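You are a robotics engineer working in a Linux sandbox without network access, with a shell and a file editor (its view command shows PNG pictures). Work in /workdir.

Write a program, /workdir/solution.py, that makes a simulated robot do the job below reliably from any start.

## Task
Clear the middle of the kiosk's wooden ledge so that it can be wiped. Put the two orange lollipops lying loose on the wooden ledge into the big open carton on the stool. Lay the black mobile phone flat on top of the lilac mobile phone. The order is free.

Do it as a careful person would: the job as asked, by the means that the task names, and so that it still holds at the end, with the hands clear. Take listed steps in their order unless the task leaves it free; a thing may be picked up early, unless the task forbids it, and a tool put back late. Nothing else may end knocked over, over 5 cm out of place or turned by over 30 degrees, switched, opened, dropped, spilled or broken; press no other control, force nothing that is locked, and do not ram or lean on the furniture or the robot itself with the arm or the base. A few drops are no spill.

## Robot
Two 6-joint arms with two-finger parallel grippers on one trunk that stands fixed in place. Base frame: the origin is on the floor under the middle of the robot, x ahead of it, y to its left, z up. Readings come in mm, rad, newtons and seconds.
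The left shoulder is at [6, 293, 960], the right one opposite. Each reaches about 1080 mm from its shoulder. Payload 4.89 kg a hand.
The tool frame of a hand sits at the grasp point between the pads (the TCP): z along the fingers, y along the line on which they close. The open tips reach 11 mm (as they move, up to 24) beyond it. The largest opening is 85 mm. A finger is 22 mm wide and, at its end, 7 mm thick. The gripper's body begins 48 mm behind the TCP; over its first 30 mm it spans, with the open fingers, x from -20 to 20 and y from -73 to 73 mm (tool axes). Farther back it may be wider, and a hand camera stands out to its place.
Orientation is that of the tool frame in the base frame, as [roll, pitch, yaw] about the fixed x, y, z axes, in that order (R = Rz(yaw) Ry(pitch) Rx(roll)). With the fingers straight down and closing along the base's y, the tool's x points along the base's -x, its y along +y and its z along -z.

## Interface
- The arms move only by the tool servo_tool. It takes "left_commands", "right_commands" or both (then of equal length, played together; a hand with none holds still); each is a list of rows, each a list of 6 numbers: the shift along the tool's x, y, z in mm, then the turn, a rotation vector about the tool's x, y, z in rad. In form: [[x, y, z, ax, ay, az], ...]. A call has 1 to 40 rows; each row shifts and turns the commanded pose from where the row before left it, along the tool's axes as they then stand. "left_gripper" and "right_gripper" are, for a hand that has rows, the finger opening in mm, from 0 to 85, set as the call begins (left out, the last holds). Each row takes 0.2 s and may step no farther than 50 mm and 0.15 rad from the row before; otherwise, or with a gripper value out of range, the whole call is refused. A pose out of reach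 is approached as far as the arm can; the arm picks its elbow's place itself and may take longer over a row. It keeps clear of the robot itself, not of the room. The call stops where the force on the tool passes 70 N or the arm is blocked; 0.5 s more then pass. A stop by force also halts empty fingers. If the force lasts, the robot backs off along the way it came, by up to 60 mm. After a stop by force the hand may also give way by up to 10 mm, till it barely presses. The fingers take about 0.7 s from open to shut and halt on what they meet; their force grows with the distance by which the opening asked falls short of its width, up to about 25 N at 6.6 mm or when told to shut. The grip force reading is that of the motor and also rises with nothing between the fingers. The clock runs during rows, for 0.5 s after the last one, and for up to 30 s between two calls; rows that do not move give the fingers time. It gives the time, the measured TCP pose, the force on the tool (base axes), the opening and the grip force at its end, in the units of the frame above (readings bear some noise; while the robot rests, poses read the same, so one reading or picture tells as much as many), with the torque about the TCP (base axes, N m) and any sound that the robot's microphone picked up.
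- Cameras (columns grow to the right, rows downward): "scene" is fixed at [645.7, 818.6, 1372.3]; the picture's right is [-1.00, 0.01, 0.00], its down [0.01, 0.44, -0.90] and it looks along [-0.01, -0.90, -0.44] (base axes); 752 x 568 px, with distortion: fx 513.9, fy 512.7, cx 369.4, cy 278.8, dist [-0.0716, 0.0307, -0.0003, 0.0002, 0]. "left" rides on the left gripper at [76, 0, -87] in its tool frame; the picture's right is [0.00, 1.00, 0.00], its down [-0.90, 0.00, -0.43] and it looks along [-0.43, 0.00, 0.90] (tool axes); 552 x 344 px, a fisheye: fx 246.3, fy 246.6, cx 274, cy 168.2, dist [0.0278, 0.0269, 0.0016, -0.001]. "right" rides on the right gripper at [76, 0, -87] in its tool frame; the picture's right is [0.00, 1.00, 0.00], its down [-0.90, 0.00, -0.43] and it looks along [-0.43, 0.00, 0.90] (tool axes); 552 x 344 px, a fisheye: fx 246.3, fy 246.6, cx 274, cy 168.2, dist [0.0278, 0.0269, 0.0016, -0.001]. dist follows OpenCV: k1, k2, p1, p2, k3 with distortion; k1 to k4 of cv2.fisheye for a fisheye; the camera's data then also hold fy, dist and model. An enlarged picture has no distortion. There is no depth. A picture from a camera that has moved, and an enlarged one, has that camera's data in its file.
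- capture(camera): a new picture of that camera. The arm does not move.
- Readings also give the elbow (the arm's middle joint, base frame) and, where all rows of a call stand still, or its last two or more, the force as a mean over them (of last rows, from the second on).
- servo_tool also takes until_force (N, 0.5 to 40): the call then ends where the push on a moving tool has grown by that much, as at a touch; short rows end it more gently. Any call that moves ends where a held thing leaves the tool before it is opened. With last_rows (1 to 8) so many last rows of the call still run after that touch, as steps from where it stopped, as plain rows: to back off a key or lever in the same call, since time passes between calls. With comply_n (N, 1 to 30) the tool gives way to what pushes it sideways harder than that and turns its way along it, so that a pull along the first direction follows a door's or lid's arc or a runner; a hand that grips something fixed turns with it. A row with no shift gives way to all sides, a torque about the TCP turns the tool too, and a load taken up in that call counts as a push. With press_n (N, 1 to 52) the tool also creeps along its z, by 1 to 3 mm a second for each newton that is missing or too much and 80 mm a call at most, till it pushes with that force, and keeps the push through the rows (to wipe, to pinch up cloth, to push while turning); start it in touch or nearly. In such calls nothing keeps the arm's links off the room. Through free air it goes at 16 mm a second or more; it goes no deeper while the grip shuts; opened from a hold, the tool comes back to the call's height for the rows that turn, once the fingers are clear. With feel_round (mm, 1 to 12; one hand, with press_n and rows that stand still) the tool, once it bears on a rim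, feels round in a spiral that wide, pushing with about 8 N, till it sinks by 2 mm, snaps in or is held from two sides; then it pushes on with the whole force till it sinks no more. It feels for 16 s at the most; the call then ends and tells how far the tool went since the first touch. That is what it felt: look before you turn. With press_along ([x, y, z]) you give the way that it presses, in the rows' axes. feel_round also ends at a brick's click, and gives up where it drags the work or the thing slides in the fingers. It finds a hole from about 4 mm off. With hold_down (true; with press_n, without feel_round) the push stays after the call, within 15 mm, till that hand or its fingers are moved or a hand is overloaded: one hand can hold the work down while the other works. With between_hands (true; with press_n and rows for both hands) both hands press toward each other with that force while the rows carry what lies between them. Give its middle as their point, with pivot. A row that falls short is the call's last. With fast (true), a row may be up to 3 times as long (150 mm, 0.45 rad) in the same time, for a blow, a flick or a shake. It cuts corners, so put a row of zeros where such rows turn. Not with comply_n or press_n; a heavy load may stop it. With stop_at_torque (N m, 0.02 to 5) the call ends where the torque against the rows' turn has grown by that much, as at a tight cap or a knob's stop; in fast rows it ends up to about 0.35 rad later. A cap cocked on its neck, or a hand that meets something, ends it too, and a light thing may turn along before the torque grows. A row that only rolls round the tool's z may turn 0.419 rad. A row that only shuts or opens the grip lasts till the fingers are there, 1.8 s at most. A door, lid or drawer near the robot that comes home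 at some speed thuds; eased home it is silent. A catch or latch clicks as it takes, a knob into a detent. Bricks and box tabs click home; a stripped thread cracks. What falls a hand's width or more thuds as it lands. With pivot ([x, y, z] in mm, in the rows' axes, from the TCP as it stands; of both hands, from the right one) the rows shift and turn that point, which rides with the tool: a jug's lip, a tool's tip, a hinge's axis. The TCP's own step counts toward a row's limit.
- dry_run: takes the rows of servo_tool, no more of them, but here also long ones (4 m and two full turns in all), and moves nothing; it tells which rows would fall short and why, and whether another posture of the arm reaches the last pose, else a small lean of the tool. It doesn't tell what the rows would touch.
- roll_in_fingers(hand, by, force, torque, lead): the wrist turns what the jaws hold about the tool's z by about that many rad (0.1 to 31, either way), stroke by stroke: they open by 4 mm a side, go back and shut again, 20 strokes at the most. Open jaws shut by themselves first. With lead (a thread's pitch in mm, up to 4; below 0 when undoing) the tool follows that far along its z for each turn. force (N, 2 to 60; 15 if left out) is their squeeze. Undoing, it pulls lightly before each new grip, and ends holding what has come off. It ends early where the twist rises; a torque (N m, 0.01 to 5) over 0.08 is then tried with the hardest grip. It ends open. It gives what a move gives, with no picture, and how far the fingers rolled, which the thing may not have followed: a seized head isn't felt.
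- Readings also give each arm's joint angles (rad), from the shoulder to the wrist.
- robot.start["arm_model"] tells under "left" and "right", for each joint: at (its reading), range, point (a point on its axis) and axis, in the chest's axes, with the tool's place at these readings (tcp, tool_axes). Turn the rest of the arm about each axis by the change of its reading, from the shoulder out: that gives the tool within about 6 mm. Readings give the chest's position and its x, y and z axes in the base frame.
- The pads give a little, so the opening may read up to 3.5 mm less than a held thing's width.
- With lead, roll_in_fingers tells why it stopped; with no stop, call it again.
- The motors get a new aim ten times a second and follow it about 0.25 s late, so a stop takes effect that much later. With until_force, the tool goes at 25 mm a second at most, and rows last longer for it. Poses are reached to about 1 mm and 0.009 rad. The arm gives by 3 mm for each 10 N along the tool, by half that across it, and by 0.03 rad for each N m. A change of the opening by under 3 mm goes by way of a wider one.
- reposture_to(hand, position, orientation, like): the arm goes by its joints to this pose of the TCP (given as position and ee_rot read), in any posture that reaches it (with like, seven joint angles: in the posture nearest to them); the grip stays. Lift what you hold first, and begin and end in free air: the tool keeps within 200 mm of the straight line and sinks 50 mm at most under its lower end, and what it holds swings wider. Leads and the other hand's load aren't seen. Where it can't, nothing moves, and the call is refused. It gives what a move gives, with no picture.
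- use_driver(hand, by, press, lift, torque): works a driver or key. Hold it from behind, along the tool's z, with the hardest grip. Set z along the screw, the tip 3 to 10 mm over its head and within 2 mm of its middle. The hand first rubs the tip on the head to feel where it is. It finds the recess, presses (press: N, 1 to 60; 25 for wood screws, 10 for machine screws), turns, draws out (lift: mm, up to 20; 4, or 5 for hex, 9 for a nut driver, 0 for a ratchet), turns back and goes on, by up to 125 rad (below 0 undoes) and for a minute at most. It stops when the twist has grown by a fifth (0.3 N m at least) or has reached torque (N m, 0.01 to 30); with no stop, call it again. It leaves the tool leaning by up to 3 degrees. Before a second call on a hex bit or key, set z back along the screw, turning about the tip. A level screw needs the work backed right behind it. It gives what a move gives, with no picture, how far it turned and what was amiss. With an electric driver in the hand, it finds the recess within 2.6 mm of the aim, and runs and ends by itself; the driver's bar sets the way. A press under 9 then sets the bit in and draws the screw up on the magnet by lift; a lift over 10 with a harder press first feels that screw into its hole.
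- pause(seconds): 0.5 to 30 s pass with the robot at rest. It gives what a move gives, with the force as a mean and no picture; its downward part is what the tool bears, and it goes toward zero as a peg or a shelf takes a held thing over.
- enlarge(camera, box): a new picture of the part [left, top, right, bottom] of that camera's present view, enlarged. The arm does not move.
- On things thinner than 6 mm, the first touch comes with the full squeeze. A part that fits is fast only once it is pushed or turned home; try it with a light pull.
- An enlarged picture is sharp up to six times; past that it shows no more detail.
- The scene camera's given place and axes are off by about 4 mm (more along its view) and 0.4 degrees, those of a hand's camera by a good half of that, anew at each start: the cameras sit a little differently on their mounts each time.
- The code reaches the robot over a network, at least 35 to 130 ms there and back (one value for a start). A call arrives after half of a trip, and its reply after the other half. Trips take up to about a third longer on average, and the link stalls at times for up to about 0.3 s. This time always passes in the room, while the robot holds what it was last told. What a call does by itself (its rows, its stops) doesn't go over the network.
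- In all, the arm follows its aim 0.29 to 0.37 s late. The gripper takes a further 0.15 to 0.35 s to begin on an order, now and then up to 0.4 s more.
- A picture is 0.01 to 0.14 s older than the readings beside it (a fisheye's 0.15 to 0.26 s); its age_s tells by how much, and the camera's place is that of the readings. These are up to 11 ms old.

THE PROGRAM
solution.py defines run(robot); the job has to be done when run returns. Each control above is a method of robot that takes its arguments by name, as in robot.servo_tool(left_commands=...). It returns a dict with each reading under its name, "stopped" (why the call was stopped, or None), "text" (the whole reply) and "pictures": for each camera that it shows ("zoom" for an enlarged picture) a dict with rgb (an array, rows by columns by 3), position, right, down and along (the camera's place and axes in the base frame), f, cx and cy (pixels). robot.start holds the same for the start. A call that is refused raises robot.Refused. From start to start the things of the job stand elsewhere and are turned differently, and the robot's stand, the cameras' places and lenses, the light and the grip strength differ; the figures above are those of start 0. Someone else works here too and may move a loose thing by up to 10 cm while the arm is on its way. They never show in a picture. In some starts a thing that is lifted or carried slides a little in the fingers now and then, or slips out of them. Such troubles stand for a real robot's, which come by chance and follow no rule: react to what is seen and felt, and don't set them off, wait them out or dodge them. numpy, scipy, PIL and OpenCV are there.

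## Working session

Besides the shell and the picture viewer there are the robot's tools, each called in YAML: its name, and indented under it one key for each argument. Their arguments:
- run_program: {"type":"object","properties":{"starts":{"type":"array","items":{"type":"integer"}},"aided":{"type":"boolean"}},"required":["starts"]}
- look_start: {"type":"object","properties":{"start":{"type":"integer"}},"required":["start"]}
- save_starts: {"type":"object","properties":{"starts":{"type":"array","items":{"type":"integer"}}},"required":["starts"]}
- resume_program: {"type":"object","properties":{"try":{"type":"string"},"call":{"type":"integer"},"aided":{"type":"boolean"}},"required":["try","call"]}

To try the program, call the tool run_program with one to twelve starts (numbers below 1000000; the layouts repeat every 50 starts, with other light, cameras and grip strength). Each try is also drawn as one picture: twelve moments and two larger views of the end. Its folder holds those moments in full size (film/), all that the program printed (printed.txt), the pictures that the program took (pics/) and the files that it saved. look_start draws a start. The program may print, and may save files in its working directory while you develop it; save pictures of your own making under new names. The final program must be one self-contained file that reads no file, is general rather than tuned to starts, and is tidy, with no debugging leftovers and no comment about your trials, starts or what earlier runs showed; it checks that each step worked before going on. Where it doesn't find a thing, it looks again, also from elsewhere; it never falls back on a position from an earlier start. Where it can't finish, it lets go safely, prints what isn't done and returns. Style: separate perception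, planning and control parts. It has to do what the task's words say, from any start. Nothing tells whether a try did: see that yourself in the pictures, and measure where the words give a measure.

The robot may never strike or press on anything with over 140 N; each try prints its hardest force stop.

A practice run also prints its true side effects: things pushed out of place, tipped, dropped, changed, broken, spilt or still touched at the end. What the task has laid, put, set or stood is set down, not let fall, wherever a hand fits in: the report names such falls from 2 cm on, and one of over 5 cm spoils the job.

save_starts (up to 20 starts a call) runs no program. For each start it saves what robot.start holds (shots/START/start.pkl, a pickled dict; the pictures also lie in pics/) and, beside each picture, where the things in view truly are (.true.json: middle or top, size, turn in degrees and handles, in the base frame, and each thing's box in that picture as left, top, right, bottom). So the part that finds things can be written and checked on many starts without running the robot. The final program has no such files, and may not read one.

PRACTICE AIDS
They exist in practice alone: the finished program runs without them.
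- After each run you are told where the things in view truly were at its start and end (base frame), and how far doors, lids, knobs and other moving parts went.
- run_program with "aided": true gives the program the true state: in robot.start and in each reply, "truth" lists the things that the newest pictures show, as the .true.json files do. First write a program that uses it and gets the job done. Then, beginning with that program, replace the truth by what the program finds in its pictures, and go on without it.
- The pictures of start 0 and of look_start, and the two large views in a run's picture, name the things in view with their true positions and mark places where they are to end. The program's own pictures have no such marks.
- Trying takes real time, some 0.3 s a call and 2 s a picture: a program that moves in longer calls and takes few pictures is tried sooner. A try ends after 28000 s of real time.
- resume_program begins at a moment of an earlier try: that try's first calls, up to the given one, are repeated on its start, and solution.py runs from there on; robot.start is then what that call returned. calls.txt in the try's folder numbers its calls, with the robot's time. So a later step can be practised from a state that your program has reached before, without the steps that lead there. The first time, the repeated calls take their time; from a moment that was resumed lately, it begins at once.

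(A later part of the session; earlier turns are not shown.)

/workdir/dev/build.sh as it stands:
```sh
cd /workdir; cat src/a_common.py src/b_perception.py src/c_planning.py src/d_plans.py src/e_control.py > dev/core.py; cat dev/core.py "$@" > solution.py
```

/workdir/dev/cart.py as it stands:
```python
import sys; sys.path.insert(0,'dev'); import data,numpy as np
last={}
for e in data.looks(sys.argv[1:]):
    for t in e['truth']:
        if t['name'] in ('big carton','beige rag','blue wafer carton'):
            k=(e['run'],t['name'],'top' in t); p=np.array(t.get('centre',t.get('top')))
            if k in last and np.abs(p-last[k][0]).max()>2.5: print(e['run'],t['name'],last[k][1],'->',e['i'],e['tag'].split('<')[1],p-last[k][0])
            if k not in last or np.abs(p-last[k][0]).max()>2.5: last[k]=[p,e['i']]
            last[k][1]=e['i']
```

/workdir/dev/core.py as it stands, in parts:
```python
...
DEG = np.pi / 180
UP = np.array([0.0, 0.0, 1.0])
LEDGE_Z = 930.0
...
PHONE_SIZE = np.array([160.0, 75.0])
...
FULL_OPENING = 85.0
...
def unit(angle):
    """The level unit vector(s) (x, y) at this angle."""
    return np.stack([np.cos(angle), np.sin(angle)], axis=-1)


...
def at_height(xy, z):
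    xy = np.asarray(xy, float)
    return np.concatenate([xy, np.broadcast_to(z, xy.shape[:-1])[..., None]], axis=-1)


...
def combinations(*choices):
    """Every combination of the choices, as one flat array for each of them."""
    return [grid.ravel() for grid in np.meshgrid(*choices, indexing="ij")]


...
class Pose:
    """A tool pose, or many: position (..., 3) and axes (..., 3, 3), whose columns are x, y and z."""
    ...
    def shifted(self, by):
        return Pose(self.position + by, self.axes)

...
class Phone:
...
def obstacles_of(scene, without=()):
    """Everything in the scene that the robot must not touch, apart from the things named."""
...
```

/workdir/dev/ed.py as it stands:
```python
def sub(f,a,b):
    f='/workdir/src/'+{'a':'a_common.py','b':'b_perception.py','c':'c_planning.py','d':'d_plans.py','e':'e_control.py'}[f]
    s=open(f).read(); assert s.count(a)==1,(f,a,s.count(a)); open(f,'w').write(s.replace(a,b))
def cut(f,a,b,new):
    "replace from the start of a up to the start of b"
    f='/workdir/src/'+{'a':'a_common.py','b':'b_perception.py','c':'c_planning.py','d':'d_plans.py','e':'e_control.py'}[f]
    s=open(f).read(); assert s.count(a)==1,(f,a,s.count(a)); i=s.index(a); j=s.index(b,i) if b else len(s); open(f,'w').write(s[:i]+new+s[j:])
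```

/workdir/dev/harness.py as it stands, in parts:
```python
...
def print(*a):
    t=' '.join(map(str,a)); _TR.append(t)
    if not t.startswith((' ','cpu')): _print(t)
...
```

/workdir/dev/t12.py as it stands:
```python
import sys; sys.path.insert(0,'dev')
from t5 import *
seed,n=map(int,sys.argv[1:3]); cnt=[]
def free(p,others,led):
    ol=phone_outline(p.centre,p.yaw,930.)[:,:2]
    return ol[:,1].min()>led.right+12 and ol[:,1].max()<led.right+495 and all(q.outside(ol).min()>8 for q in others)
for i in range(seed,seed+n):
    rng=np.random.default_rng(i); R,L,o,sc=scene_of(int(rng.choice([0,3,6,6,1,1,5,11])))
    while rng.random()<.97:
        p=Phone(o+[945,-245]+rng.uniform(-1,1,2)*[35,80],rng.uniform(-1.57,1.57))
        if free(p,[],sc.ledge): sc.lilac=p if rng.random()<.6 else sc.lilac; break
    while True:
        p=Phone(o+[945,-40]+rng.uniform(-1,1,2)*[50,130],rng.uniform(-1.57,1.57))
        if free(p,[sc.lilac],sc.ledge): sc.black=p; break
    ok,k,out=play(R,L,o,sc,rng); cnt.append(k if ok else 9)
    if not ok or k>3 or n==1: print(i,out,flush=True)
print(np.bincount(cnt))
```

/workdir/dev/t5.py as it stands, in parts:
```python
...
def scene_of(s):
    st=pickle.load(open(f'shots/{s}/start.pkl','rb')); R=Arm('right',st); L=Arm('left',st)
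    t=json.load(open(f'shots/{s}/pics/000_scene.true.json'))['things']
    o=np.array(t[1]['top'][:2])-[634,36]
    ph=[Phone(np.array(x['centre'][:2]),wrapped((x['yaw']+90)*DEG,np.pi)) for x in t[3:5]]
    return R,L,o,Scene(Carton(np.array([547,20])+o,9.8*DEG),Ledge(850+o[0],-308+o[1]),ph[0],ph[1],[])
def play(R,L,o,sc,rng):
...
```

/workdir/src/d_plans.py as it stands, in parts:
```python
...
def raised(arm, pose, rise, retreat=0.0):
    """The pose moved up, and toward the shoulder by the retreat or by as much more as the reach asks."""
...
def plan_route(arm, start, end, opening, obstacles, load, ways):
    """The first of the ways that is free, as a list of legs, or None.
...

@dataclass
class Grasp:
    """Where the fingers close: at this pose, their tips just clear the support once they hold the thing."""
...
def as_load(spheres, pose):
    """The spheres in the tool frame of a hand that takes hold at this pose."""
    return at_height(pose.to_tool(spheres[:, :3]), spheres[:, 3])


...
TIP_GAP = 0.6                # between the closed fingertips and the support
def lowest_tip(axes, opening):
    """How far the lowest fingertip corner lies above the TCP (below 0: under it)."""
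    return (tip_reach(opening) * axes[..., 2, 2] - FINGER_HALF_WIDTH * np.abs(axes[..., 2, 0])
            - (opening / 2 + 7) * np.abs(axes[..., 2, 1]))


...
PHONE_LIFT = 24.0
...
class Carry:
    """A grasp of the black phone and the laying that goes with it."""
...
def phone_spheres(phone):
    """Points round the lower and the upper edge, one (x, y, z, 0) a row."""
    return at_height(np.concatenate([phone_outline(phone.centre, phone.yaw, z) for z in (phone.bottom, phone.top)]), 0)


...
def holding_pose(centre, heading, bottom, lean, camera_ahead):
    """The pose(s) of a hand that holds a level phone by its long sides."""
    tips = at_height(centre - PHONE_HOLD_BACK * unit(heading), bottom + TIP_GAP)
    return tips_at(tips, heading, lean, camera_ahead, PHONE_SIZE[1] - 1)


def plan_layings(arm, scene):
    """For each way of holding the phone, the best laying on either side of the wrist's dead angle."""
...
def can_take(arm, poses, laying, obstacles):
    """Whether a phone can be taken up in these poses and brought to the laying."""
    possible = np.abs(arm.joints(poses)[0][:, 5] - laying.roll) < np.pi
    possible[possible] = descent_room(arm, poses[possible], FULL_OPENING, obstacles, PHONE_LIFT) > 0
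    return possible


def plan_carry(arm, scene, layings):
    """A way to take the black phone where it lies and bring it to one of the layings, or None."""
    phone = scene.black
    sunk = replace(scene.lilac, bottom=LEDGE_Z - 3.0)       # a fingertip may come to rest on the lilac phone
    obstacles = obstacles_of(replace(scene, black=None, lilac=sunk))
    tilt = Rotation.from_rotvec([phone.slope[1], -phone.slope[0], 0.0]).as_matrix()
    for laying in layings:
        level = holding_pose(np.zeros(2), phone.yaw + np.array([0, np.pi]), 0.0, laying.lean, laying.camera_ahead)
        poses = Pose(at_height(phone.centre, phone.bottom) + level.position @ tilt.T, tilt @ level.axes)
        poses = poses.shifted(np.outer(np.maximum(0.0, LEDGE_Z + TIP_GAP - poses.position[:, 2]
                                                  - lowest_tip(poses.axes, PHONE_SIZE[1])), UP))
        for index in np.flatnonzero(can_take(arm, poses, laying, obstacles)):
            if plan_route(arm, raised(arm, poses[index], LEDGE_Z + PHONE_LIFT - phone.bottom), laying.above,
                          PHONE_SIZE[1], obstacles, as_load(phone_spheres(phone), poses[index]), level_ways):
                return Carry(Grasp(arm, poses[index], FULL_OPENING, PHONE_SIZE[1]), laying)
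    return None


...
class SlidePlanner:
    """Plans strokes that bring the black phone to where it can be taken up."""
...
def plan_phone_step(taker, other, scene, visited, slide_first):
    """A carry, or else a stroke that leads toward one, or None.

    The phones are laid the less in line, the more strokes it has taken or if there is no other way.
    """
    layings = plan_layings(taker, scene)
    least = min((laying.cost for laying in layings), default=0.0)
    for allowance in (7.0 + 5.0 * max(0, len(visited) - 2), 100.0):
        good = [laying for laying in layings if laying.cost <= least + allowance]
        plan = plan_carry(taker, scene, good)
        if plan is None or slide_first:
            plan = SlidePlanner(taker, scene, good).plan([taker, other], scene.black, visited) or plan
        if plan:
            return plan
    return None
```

```bash
cd /workdir && for r in runs/038_*; do echo $r; grep -E "LOOK.*survey_ledge<phone|Setback" $r/trace.txt | sed -e "s/('lol[^)]*)\(, \)\?//g; s/views.*phone_step//; s/'mob', //g" ; done
```

```text
runs/038_start209
 LOOK 2  [(1022, 30, 934, 88, 0), (989, -127, 934, -139, 0)]
 LOOK 5  [(996, 18, 934, 94, 0), (989, -127, 934, -139, 0)]
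 LOOK 8  [(1004, 39, 934, 104, 0), (989, -127, 934, -139, 0)]
 LOOK 11  [(1004, 19, 934, 100, 0), (989, -127, 934, -139, 0)]
 LOOK 14  [(1019, 6, 934, 96, 0), (989, -127, 934, -139, 0)]
 LOOK 17  [(1005, 14, 934, 99, 0), (989, -127, 934, -139, 0)]
 LOOK 20  [(984, 25, 934, 109, 0), (989, -127, 934, -139, 0)]
 LOOK 23  [(1003, 19, 934, 102, 0), (989, -127, 934, -139, 0)]
 LOOK 26  [(1028, 28, 934, 105, 0), (989, -127, 934, -139, 0)]
 LOOK 29  [(1006, 19, 934, 101, 0), (989, -127, 934, -139, 0)]
 LOOK 32  [(985, 50, 934, 117, 0), (989, -127, 934, -139, 0)]
 LOOK 35  [(1013, 39, 934, 139, 0), (989, -127, 934, -139, 0)]
 LOOK 38  [(1004, 40, 934, 140, 0), (989, -127, 934, -139, 0)]
 LOOK 42  [(983, -123, 943, 83, 0), (989, -127, 934, -139, 0)]
 LOOK 46  [(982, -122, 943, 50, 0), (989, -127, 934, -139, 0)]
Setback: the thing is no longer where it was seen
 LOOK 48  [(982, -122, 943, 50, 0), (989, -127, 934, -139, 0)]
runs/038_start212
 LOOK 2  [(994, -72, 934, -149, 0), (995, -245, 934, -90, 0)]
 LOOK 5  [(994, -134, 934, -108, 0), (995, -245, 934, -90, 0)]
 LOOK 9  [(995, -236, 943, -95, 0), (995, -245, 934, -90, 0)]
 LOOK 13  [(989, -230, 943, -89, 0), (995, -245, 934, -90, 0)]
 LOOK 17  [(995, -245, 943, -90, 0), (996, -244, 934, -90, 0)]
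runs/038_start214
 LOOK 2  [(1028, 59, 934, 90, 0), (987, -171, 934, -92, 0)]
 LOOK 5  [(998, -37, 934, 90, 0), (987, -171, 934, -92, 0)]
Setback: the thing is no longer where it was seen
 LOOK 7  [(1014, 32, 934, 89, 0), (987, -171, 934, -92, 0)]
 LOOK 10  [(1011, -61, 934, 90, 0), (987, -171, 934, -92, 0)]
Setback: the held thing slipped out of the fingers
 LOOK 13  [(1005, -95, 934, 88, 0), (987, -174, 934, -93, 0)]
Setback: the thing is no longer where it was seen
 LOOK 16  [(1005, -96, 934, 88, 0), (987, -174, 934, -93, 0)]
 LOOK 17  [(1006, -65, 934, 90, 0), (987, -174, 934, -93, 0)]
 LOOK 21  [(987, -173, 943, 87, 0), (987, -174, 934, -93, 0)]
runs/038_start220
 LOOK 2  [(998, -89, 934, 87, 0), (995, -245, 934, -90, 0)]
 LOOK 6  [(993, -232, 943, 86, 0), (995, -245, 934, -90, 0)]
 LOOK 10  [(990, -231, 943, 91, 0), (995, -244, 934, -90, 0)]
 LOOK 14  [(995, -245, 943, 90, 0), (995, -244, 934, -90, 0)]
runs/038_start228
 LOOK 2  [(982, -62, 934, 163, 0), (995, -245, 934, -90, 0)]
 LOOK 5  [(986, -96, 934, 139, 0), (995, -245, 934, -90, 0)]
 LOOK 9  [(991, -238, 943, 88, 0), (995, -245, 934, -90, 0)]
 LOOK 13  [(990, -241, 943, 89, 0), (994, -241, 934, -89, 0)]
 LOOK 17  [(994, -245, 943, 89, 0), (995, -241, 934, -89, 0)]
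```

```bash
cd /workdir && sh dev/build.sh dev/harness.py; sed -i 's/k\[1\]\./k.laying./g' dev/t5.py; cat > dev/t28.py <<'EOF'
import sys,os; sys.path.insert(0,'dev')
from t5 import *
R,L,o,sc=scene_of(9)
lay=plan_layings(R,sc); print([(round(l.lean/DEG),'BA'[l.camera_ahead],round(l.roll,1),round(l.cost)) for l in lay])
for x,y,yaw in [(996,18,4),(1004,39,14),(1004,19,10),(1019,6,6),(1005,14,9),(984,25,19),(1003,19,12),(990,8,6)]:
    sc.black=ph=Phone(np.array([x+.5,y+1.]),yaw*DEG); ob=obstacles_of(replace(sc,black=None)); out=[]
    for l in lay:
        P=holding_pose(ph.centre,ph.yaw+np.array([0,np.pi]),930.,l.lean,l.camera_ahead)
        for i in np.flatnonzero(can_take(R,P,l,ob)):
            load=as_load(phone_spheres(ph),P[i]); a=raised(R,P[i],24)
            out.append((round(l.lean/DEG),'BA'[l.camera_ahead],round(l.cost),plan_route(R,a,l.above,75,ob,load,level_ways) is not None,plan_route(R,a,l.above,75,ob,load,rising_ways) is not None))
    print(x,y,yaw,out)
least=min(l.cost for l in lay)
for al in (7,15,25,40,100):
    S=SlidePlanner(R,sc,[l for l in lay if l.cost<=least+al]); k=np.argsort(S.remaining)[:4]
    print(al,(S.remaining<0).sum(),[(*S.centre[i],round(S.heading[i]/DEG),round(S.remaining[i])) for i in k])
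EOF
python3 dev/t28.py | sed 's/np.float64//g'
```

```text
[(42, 'A', (-2.3), 9), (45, 'A', (-2.3), 9), (36, 'A', (-2.3), 12), (39, 'A', (-2.3), 12), (33, 'A', (-2.4), 16), (30, 'A', (-2.5), 21), (27, 'B', (0.6), 27), (27, 'A', (-2.6), 27), (30, 'B', (0.6), 27), (24, 'B', (0.4), 34), (24, 'A', (-2.7), 34), (33, 'B', (0.4), 34), (36, 'B', (0.4), 34), (39, 'B', (0.4), 34), (42, 'B', (0.4), 34), (45, 'B', (0.4), 34), (48, 'B', (0.2), 42), (48, 'A', (-2.9), 42), (21, 'B', (0.1), 51), (21, 'A', (-3.0), 51), (21, 'B', (-0.1), 62), (24, 'B', (-0.1), 62), (27, 'B', (-0.1), 62), (30, 'B', (-0.1), 62), (33, 'B', (-0.1), 62), (36, 'B', (-0.1), 62), (39, 'B', (-0.1), 62), (39, 'A', (2.0), 62), (42, 'B', (-0.1), 62), (45, 'B', (-0.1), 62), (48, 'B', (-0.0), 62), (42, 'A', (2.1), 70), (24, 'A', (2.8), 75), (27, 'A', (2.9), 75), (30, 'A', (2.9), 75), (33, 'A', (2.9), 75), (36, 'A', (2.9), 75), (45, 'A', (2.9), 75), (48, 'A', (2.9), 75)]
996 18 4 []
1004 39 14 []
1004 19 10 [(42, 'A', 9, True, True)]
1019 6 6 []
1005 14 9 [(42, 'A', 9, True, True)]
984 25 19 []
1003 19 12 []
990 8 6 []
7 3 [((1003.0), (18.0), 10, -7), ((1003.0), (6.0), 5, -7), ((987.0), (6.0), 10, -7), ((1003.0), (6.0), 0, 7)]
15 3 [((1003.0), (18.0), 10, -7), ((1003.0), (6.0), 5, -7), ((987.0), (6.0), 10, -7), ((1003.0), (6.0), 0, 7)]
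25 5 [((1003.0), (18.0), 10, -7), ((1003.0), (6.0), 5, -7), ((995.0), (42.0), 55, -7), ((979.0), (54.0), 60, -7)]
40 8 [((987.0), (54.0), 60, -7), ((995.0), (54.0), 55, -7), ((1003.0), (42.0), 50, -7), ((1003.0), (18.0), 10, -7)]
100 4 [((987.0), (54.0), 50, -11), ((995.0), (42.0), 35, -11), ((987.0), (54.0), 55, -11), ((987.0), (54.0), 45, -1)]
```

```bash
cd /workdir && python3 - <<'EOF'
import sys; sys.path.insert(0,'dev')
from ed import *
cut('d','def plan_carry(','@dataclass\nclass Stroke','''def plan_carry(arm, scene, layings, leeway):
    """A way to take the black phone where it lies and bring it to one of the layings, or None.

    With each step of leeway, the fingers may come down a little farther from its middle and more askew.
    """
    phone = scene.black
    sunk = replace(scene.lilac, bottom=LEDGE_Z - 3.0)       # a fingertip may come to rest on the lilac phone
    obstacles = obstacles_of(replace(scene, black=None, lilac=sunk))
    tilt = Rotation.from_rotvec([phone.slope[1], -phone.slope[0], 0.0]).as_matrix()
    for steps, laying in itertools.product(range(leeway + 1), layings):
        misses = np.array(sorted(range(-steps, steps + 1), key=abs))
        skew, shift, way = combinations(3.5 * DEG * misses, 5.0 * misses, [0, np.pi])
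        level = holding_pose(np.outer(shift, unit(phone.yaw)), phone.yaw + way + skew, 0.0,
                             laying.lean, laying.camera_ahead)
        poses = Pose(at_height(phone.centre, phone.bottom) + level.position @ tilt.T, tilt @ level.axes)
        poses = poses.shifted(np.outer(np.maximum(0.0, LEDGE_Z + TIP_GAP - poses.position[:, 2]
                                                  - lowest_tip(poses.axes, PHONE_SIZE[1])), UP))
        for pose in poses[can_take(arm, poses, laying, obstacles)]:
            if plan_route(arm, raised(arm, pose, LEDGE_Z + PHONE_LIFT - phone.bottom), laying.above,
                          PHONE_SIZE[1], obstacles, as_load(phone_spheres(phone), pose), level_ways):
                return Carry(Grasp(arm, pose, FULL_OPENING, PHONE_SIZE[1]), laying)
    return None


''')
sub('d',"plan = plan_carry(taker, scene, good)","plan = plan_carry(taker, scene, good, leeway)")
sub('d',"    for allowance in (7.0 + 5.0 * max(0, len(visited) - 2), 100.0):","    for allowance, leeway in ((7.0 + 5.0 * max(0, len(visited) - 2), min(len(visited), 2)), (100.0, 2)):")
sub('d',"The phones are laid the less in line, the more strokes it has taken or if there is no other way.","The more strokes it has taken, or if there is no other way, the less exactly the phone is held and laid.")
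EOF
sh dev/build.sh dev/harness.py; cat > dev/t29.py <<'EOF'
import sys; sys.path.insert(0,'dev')
from t5 import *
for s in map(int,sys.argv[1:]):
    r=[play(*scene_of(s),np.random.default_rng(i)) for i in range(8)]
    print(s,[k if ok else 'F' for ok,k,_ in r],max(r,key=lambda x:x[1])[2],flush=True)
EOF
(python3 dev/t29.py 9 14 1 4 16 27 > /tmp/a.txt & python3 dev/t12.py 2000 80 > /tmp/b.txt; wait; cat /tmp/a.txt /tmp/b.txt)
```

```text
9 [1, 1, 1, 1, 1, 1, 1, 1] [50. 50.] lilac(939,-177,-49) (972,-20,-2) r45/52 (953,-44,3) TAKE lean42 A cost9.0 t0.8
14 [1, 1, 1, 1, 1, 1, 1, 1] [50. 50.] lilac(937,-221,-3) (978,9,0) l45/42 (945,-104,-4) TAKE lean33 A cost0.0 t1.2
1 [2, 2, 2, 2, 2, 2, 2, 2] [50. 50.] lilac(945,-245,0) (986,-83,-84) r85/47 (945,-104,-99) r45/42 (945,-21,-124) TAKE lean42 B cost7.7 t4.5
4 [1, 1, 1, 1, 1, 1, 1, 1] [50. 50.] lilac(945,-245,0) (951,-49,86) l85/42 (945,-20,64) TAKE lean45 B cost9.7 t1.3
16 [2, 2, 2, 1, 2, 1, 2, 2] [50. 50.] lilac(945,-245,0) (956,-97,-74) r85/47 (921,-92,-96) r45/42 (953,-21,-119) TAKE lean45 B cost9.7 t3.3
27 [1, 1, 1, 1, 1, 1, 1, 1] [50. 50.] lilac(937,-238,0) (941,-49,-86) r65/37 (937,-104,-107) TAKE lean48 B cost3.5 t1.5
2057 [50. 50.] lilac(921,-165,59) (931,37,-42) r85/37 (926,-10,-26) r85/37 (929,-31,-9) l65/37 (962,5,14) l85/42 (945,-8,29) TAKE lean39 A cost0.0 t3.5
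[17 51  7  4  1]
```

run_program:
  starts: [209,259,309,264,251,254,266,277,256,265]
  aided: true

```text
start 209: the program ran to its end; ended at 232 s after 112 calls; force stops 0; side effects: none; picture: runs/039_start209/film.png
truly, at the start (base frame, mm): lollipop middle [984.0, 191.0, 939.0], turned -15.0 degrees; big carton top [684.0, 86.0, 684.0], turned -80.0 degrees; lollipop middle [965.0, 147.0, 939.0], turned -30.0 degrees; mobile phone middle [1022.0, 30.0, 934.0], turned 88.0 degrees; mobile phone middle [989.0, -127.0, 934.0], turned -139.0 degrees
truly, at the end (base frame, mm): lollipop middle [673.0, 103.0, 694.0], turned 131.0 degrees; mobile phone middle [991.0, -127.0, 943.0], turned 53.0 degrees; mobile phone middle [989.0, -127.0, 934.0], turned -139.0 degrees; beige rag middle [752.0, 279.0, 923.0], its own corners [[676.0, 315.0, 807.0], [665.0, 233.0, 904.0], [824.0, 249.0, 879.0], [839.0, 299.0, 844.0]], 24% lying open
truly, parts that move: brass door key turns from -35 (shut) to 100 (open) degrees: -0 at the start, -0 to -0 on the way, -0 at the end; steel door key turns from -35 (shut) to 100 (open) degrees: 0 at the start, 0 to 0 on the way, 0 at the end
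Done: the middle of the ledge is clear.

start 259: the program ran to its end; ended at 227 s after 112 calls; force stops 0; side effects: none; picture: runs/039_start259/film.png
truly, at the start (base frame, mm): lollipop middle [984.0, 191.0, 939.0], turned -15.0 degrees; big carton top [684.0, 86.0, 684.0], turned -80.0 degrees; lollipop middle [965.0, 148.0, 939.0], turned -30.0 degrees; mobile phone middle [1022.0, 30.0, 934.0], turned 88.0 degrees; mobile phone middle [989.0, -127.0, 934.0], turned -139.0 degrees; beige rag middle [752.0, 279.0, 923.0], its own corners [[676.0, 315.0, 807.0], [665.0, 233.0, 904.0], [824.0, 249.0, 879.0], [839.0, 300.0, 844.0]], 24% lying open; big carton middle [592.0, 94.0, 836.0], turned -80.0 degrees
truly, at the end (base frame, mm): lollipop middle [685.0, 83.0, 694.0], turned 111.0 degrees; mobile phone middle [988.0, -127.0, 943.0], turned 50.0 degrees; mobile phone middle [989.0, -127.0, 934.0], turned -139.0 degrees; beige rag middle [752.0, 279.0, 923.0], its own corners [[676.0, 315.0, 807.0], [665.0, 233.0, 904.0], [824.0, 249.0, 879.0], [839.0, 299.0, 844.0]], 24% lying open
truly, parts that move: brass door key turns from -35 (shut) to 100 (open) degrees: -0 at the start, -0 to -0 on the way, -0 at the end; steel door key turns from -35 (shut) to 100 (open) degrees: 0 at the start, 0 to 0 on the way, 0 at the end
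Done: the middle of the ledge is clear.

start 309: the program ran to its end; ended at 553 s after 256 calls; force stops 0; side effects: none; picture: runs/039_start309/film.png
truly, at the start (base frame, mm): lollipop middle [984.0, 191.0, 939.0], turned -15.0 degrees; big carton top [684.0, 86.0, 684.0], turned -80.0 degrees; lollipop middle [965.0, 147.0, 939.0], turned -30.0 degrees; mobile phone middle [1022.0, 30.0, 934.0], turned 88.0 degrees; mobile phone middle [989.0, -127.0, 934.0], turned -139.0 degrees
truly, at the end (base frame, mm): mobile phone middle [989.0, -128.0, 943.0], turned 50.0 degrees; mobile phone middle [989.0, -127.0, 934.0], turned -139.0 degrees; beige rag middle [752.0, 279.0, 923.0], its own corners [[675.0, 316.0, 806.0], [665.0, 232.0, 905.0], [824.0, 249.0, 880.0], [840.0, 300.0, 844.0]], 24% lying open
truly, parts that move: brass door key turns from -35 (shut) to 100 (open) degrees: -0 at the start, -0 to -0 on the way, -0 at the end; steel door key turns from -35 (shut) to 100 (open) degrees: 0 at the start, 0 to 0 on the way, 0 at the end
Setback: the right hand was stopped in row 7 (right hand): the arm was blocked; the commanded pose is now the measured one
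Setback: the thing is no longer where it was seen
Setback: the held thing slipped out of the fingers
Done: the middle of the ledge is clear.

start 264: the program ran to its end; ended at 238 s after 114 calls; force stops 0; side effects: none; picture: runs/039_start264/film.png
truly, at the start (base frame, mm): lollipop middle [984.0, 191.0, 939.0], turned -15.0 degrees; big carton top [684.0, 86.0, 684.0], turned -80.0 degrees; lollipop middle [965.0, 148.0, 939.0], turned -30.0 degrees; mobile phone middle [1028.0, 59.0, 934.0], turned 90.0 degrees; mobile phone middle [987.0, -171.0, 934.0], turned -92.0 degrees
truly, at the end (base frame, mm): mobile phone middle [988.0, -171.0, 943.0], turned 88.0 degrees; mobile phone middle [987.0, -171.0, 934.0], turned -93.0 degrees; beige rag middle [752.0, 279.0, 923.0], its own corners [[676.0, 315.0, 807.0], [665.0, 233.0, 904.0], [824.0, 249.0, 879.0], [839.0, 300.0, 844.0]], 24% lying open
truly, parts that move: brass door key turns from -35 (shut) to 100 (open) degrees: -0 at the start, -0 to -0 on the way, -0 at the end; steel door key turns from -35 (shut) to 100 (open) degrees: 0 at the start, 0 to 0 on the way, 0 at the end
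Done: the middle of the ledge is clear.

start 251: the program ran to its end; ended at 334 s after 150 calls; force stops 0; side effects: none; picture: runs/039_start251/film.png
truly, at the start (base frame, mm): lollipop middle [984.0, 191.0, 939.0], turned -15.0 degrees; big carton top [684.0, 86.0, 684.0], turned -80.0 degrees; lollipop middle [965.0, 147.0, 939.0], turned -30.0 degrees; mobile phone middle [1036.0, -33.0, 934.0], turned 6.0 degrees; mobile phone middle [995.0, -195.0, 934.0], turned -90.0 degrees; left carton flap middle [280.0, 1000.0, 1035.0], turned to 112.1 degrees (shut 0.0, open 200.0)
truly, at the end (base frame, mm): lollipop middle [664.0, 98.0, 694.0], turned 126.0 degrees; big carton top [684.0, 86.0, 684.0], turned -80.0 degrees; lollipop middle [745.0, 50.0, 694.0], turned 52.0 degrees; mobile phone middle [995.0, -189.0, 943.0], turned -90.0 degrees; mobile phone middle [995.0, -195.0, 934.0], turned -90.0 degrees; beige rag middle [752.0, 279.0, 923.0], its own corners [[676.0, 315.0, 807.0], [665.0, 233.0, 904.0], [824.0, 249.0, 879.0], [840.0, 299.0, 844.0]], 24% lying open
truly, parts that move: left carton flap turns from 0 (shut) to 200 (open) degrees: 112.1 at the start, 112.1 to 112.1 on the way, 112.1 at the end; brass door key turns from -35 (shut) to 100 (open) degrees: -0 at the start, -0 to -0 on the way, -0 at the end; steel door key turns from -35 (shut) to 100 (open) degrees: 0 at the start, 0 to 0 on the way, 0 at the end
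Setback: the thing is no longer where it was seen
Done: the middle of the ledge is clear.

start 254: the program ran to its end; ended at 235 s after 113 calls; force stops 0; side effects: none; picture: runs/039_start254/film.png
truly, at the start (base frame, mm): lollipop middle [984.0, 191.0, 939.0], turned -15.0 degrees; big carton top [684.0, 86.0, 684.0], turned -80.0 degrees; lollipop middle [965.0, 147.0, 939.0], turned -30.0 degrees; mobile phone middle [1001.0, 1.0, 934.0], turned -4.0 degrees; mobile phone middle [995.0, -195.0, 934.0], turned -90.0 degrees
truly, at the end (base frame, mm): lollipop middle [667.0, 100.0, 694.0], turned 126.0 degrees; mobile phone middle [998.0, -186.0, 943.0], turned -90.0 degrees; mobile phone middle [995.0, -195.0, 934.0], turned -90.0 degrees; beige rag middle [752.0, 279.0, 923.0], its own corners [[676.0, 315.0, 807.0], [665.0, 233.0, 904.0], [824.0, 249.0, 879.0], [839.0, 299.0, 844.0]], 24% lying open
truly, parts that move: brass door key turns from -35 (shut) to 100 (open) degrees: -0 at the start, -0 to -0 on the way, -0 at the end; steel door key turns from -35 (shut) to 100 (open) degrees: 0 at the start, 0 to 0 on the way, 0 at the end
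Done: the middle of the ledge is clear.

start 266: the program ran to its end; ended at 260 s after 125 calls; force stops 0; side effects: none; picture: runs/039_start266/film.png
truly, at the start (base frame, mm): lollipop middle [984.0, 191.0, 939.0], turned -15.0 degrees; big carton top [684.0, 86.0, 684.0], turned -80.0 degrees; lollipop middle [965.0, 148.0, 939.0], turned -30.0 degrees; mobile phone middle [1006.0, -47.0, 934.0], turned -164.0 degrees; mobile phone middle [995.0, -195.0, 934.0], turned -90.0 degrees
truly, at the end (base frame, mm): lollipop middle [685.0, 84.0, 694.0], turned 110.0 degrees; mobile phone middle [991.0, -190.0, 943.0], turned -95.0 degrees; mobile phone middle [995.0, -195.0, 934.0], turned -90.0 degrees; beige rag middle [752.0, 279.0, 923.0], its own corners [[676.0, 315.0, 807.0], [665.0, 233.0, 904.0], [824.0, 249.0, 879.0], [839.0, 300.0, 844.0]], 24% lying open
truly, parts that move: brass door key turns from -35 (shut) to 100 (open) degrees: -0 at the start, -0 to -0 on the way, -0 at the end; steel door key turns from -35 (shut) to 100 (open) degrees: 0 at the start, 0 to 0 on the way, 0 at the end
Setback: the thing is no longer where it was seen
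Done: the middle of the ledge is clear.

start 277: the program ran to its end; ended at 250 s after 118 calls; force stops 0; side effects: none; picture: runs/039_start277/film.png
truly, at the start (base frame, mm): lollipop middle [984.0, 191.0, 939.0], turned -15.0 degrees; big carton top [684.0, 86.0, 684.0], turned -80.0 degrees; lollipop middle [965.0, 148.0, 939.0], turned -30.0 degrees; mobile phone middle [991.0, 1.0, 934.0], turned 4.0 degrees; mobile phone middle [987.0, -188.0, 934.0], turned 90.0 degrees; beige rag middle [752.0, 279.0, 923.0], its own corners [[676.0, 315.0, 807.0], [665.0, 233.0, 904.0], [824.0, 249.0, 879.0], [839.0, 300.0, 844.0]], 24% lying open; big carton middle [592.0, 94.0, 836.0], turned -80.0 degrees
truly, at the end (base frame, mm): lollipop middle [666.0, 105.0, 694.0], turned 125.0 degrees; mobile phone middle [987.0, -179.0, 943.0], turned -90.0 degrees; mobile phone middle [987.0, -189.0, 934.0], turned 90.0 degrees; beige rag middle [754.0, 281.0, 922.0], its own corners [[677.0, 318.0, 806.0], [666.0, 233.0, 906.0], [825.0, 252.0, 880.0], [843.0, 303.0, 843.0]], 25% lying open
truly, parts that move: brass door key turns from -35 (shut) to 100 (open) degrees: -0 at the start, -0 to -0 on the way, -0 at the end; steel door key turns from -35 (shut) to 100 (open) degrees: 0 at the start, 0 to 0 on the way, 0 at the end
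Setback: the thing is no longer where it was seen
Done: the middle of the ledge is clear.

start 256: the program ran to its end; ended at 252 s after 115 calls; force stops 0; side effects: none; picture: runs/039_start256/film.png
truly, at the start (base frame, mm): lollipop middle [984.0, 141.0, 939.0], turned -15.0 degrees; big carton top [684.0, 36.0, 684.0], turned -80.0 degrees; lollipop middle [965.0, 98.0, 939.0], turned -30.0 degrees; mobile phone middle [993.0, -88.0, 934.0], turned -179.0 degrees; mobile phone middle [995.0, -245.0, 934.0], turned -90.0 degrees
truly, at the end (base frame, mm): lollipop middle [701.0, 45.0, 694.0], turned 75.0 degrees; big carton top [688.0, 31.0, 684.0], turned -81.0 degrees; mobile phone middle [993.0, -239.0, 943.0], turned 90.0 degrees; mobile phone middle [995.0, -245.0, 934.0], turned -90.0 degrees
truly, parts that move: brass door key turns from -35 (shut) to 100 (open) degrees: -0 at the start, -0 to -0 on the way, -0 at the end; steel door key turns from -35 (shut) to 100 (open) degrees: 0 at the start, 0 to 0 on the way, 0 at the end
Done: the middle of the ledge is clear.

start 265: the program ran to its end; ended at 272 s after 128 calls; force stops 0; side effects: none; picture: runs/039_start265/film.png
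truly, at the start (base frame, mm): lollipop middle [984.0, 141.0, 939.0], turned -15.0 degrees; big carton top [684.0, 36.0, 684.0], turned -80.0 degrees; lollipop middle [965.0, 97.0, 939.0], turned -30.0 degrees; mobile phone middle [972.0, -102.0, 934.0], turned -3.0 degrees; mobile phone middle [995.0, -245.0, 934.0], turned -90.0 degrees; left carton flap middle [280.0, 950.0, 1035.0], turned to 112.1 degrees (shut 0.0, open 200.0); right carton flap middle [520.0, 950.0, 1035.0], turned to 112.1 degrees (shut 0.0, open 200.0)
truly, at the end (base frame, mm): lollipop middle [700.0, 50.0, 694.0], turned 75.0 degrees; mobile phone middle [995.0, -246.0, 943.0], turned -92.0 degrees; mobile phone middle [995.0, -245.0, 934.0], turned -90.0 degrees
truly, parts that move: left carton flap turns from 0 (shut) to 200 (open) degrees: 112.1 at the start, 112.1 to 112.1 on the way, 112.1 at the end; right carton flap turns from 0 (shut) to 200 (open) degrees: 112.1 at the start, 112.1 to 112.1 on the way, 112.1 at the end; brass door key turns from -35 (shut) to 100 (open) degrees: -0 at the start, -0 to -0 on the way, -0 at the end; steel door key turns from -35 (shut) to 100 (open) degrees: 0 at the start, 0 to 0 on the way, 0 at the end
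Setback: the thing is no longer where it was seen
Done: the middle of the ledge is clear.
```

```bash
cd /workdir && cat > dev/ph.sh <<'EOF'
for r in /workdir/runs/$1_*; do echo -n "${r##*start}: "; grep -E "LOOK.*survey_ledge<phone|Setback|blocked|thud|CRASH" $r/trace.txt | sed -e "s/('lol[^)]*)\(, \)\?//g; s/ LOOK.*phone_step//; s/'mob', //g; s/), (.*/)/; s/Setback: the \(.\{16\}\).*/\1/; s/, /,/g; s/\[//" | tr '\n' ' '; echo; done
EOF
sh dev/ph.sh 039; python3 dev/cart.py '039_*'; python3 dev/cart.py '037_*'
```

```text
209:  (1022,30,934,88,0)  (983,17,934,97,0)  (991,-127,943,53,0) 
251:  (1036,-33,934,6,0)  (988,-55,934,-14,0)  (989,11,934,-29,0) thing is no long  (1001,101,934,-29,0)  (1005,-25,934,-47,0)  (995,-189,943,-90,0) 
254:  (1001,1,934,-4,0)  (988,-61,934,-33,0)  (998,-186,943,-90,0) 
256:  (993,-88,934,-179,0)  (989,-25,934,153,0)  (993,-239,943,90,0) 
259:  (1022,30,934,88,0)  (1003,15,934,94,0)  (988,-127,943,50,0) 
264:  (1028,59,934,90,0)  (989,-52,934,90,0)  (988,-171,943,88,0) 
265:  (972,-102,934,-3,0) thing is no long  (1008,-16,934,-2,0)  (985,-78,934,-33,0)  (995,-246,943,-92,0) 
266:  (1006,-47,934,-164,0) thing is no long  (1024,12,934,-163,0)  (982,-82,934,-116,0)  (991,-190,943,-95,0) 
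277:  (991,1,934,4,0) thing is no long  (1046,28,934,1,0)  (991,-46,934,-23,0)  (987,-179,943,-90,0) 
309:  (1022,30,934,88,0)  (1007,7,934,94,0)   #89 t198.1 right rows7 {} 998.1,7.4,1001.0] w 85.1 gf 0.1 F [0.1,0.3,0.5] row 7 (right hand): the arm was blocked; the commanded pose [] right hand was s  (1007,7,934,94,0)  (999,39,934,108,0)  (1012,44,934,122,0)  (1014,33,934,135,0) thing is no long  (1014,33,934,135,0)  (1034,10,934,130,0)  (1029,41,934,122,0)  (983,53,934,134,0)  (998,46,934,149,0) held thing slipp  (995,-115,943,80,0)  (989,-128,943,50,0) 
039_start256 beige rag 6 -> 7 survey_carton [ 3. -2.  0.]
039_start256 big carton 11 -> 12 survey_carton [ 4. -5.  0.]
039_start256 beige rag 11 -> 12 survey_carton [ 5. -5.  0.]
039_start256 big carton 11 -> 12 survey_carton [ 5. -4.  0.]
039_start265 big carton 11 -> 12 survey_carton [ 3. -4.  0.]
039_start265 beige rag 11 -> 12 survey_carton [ 5. -5.  0.]
039_start265 big carton 11 -> 12 survey_carton [ 3. -3.  0.]
039_start277 big carton 16 -> 19 survey_ledge [1. 3. 0.]
```

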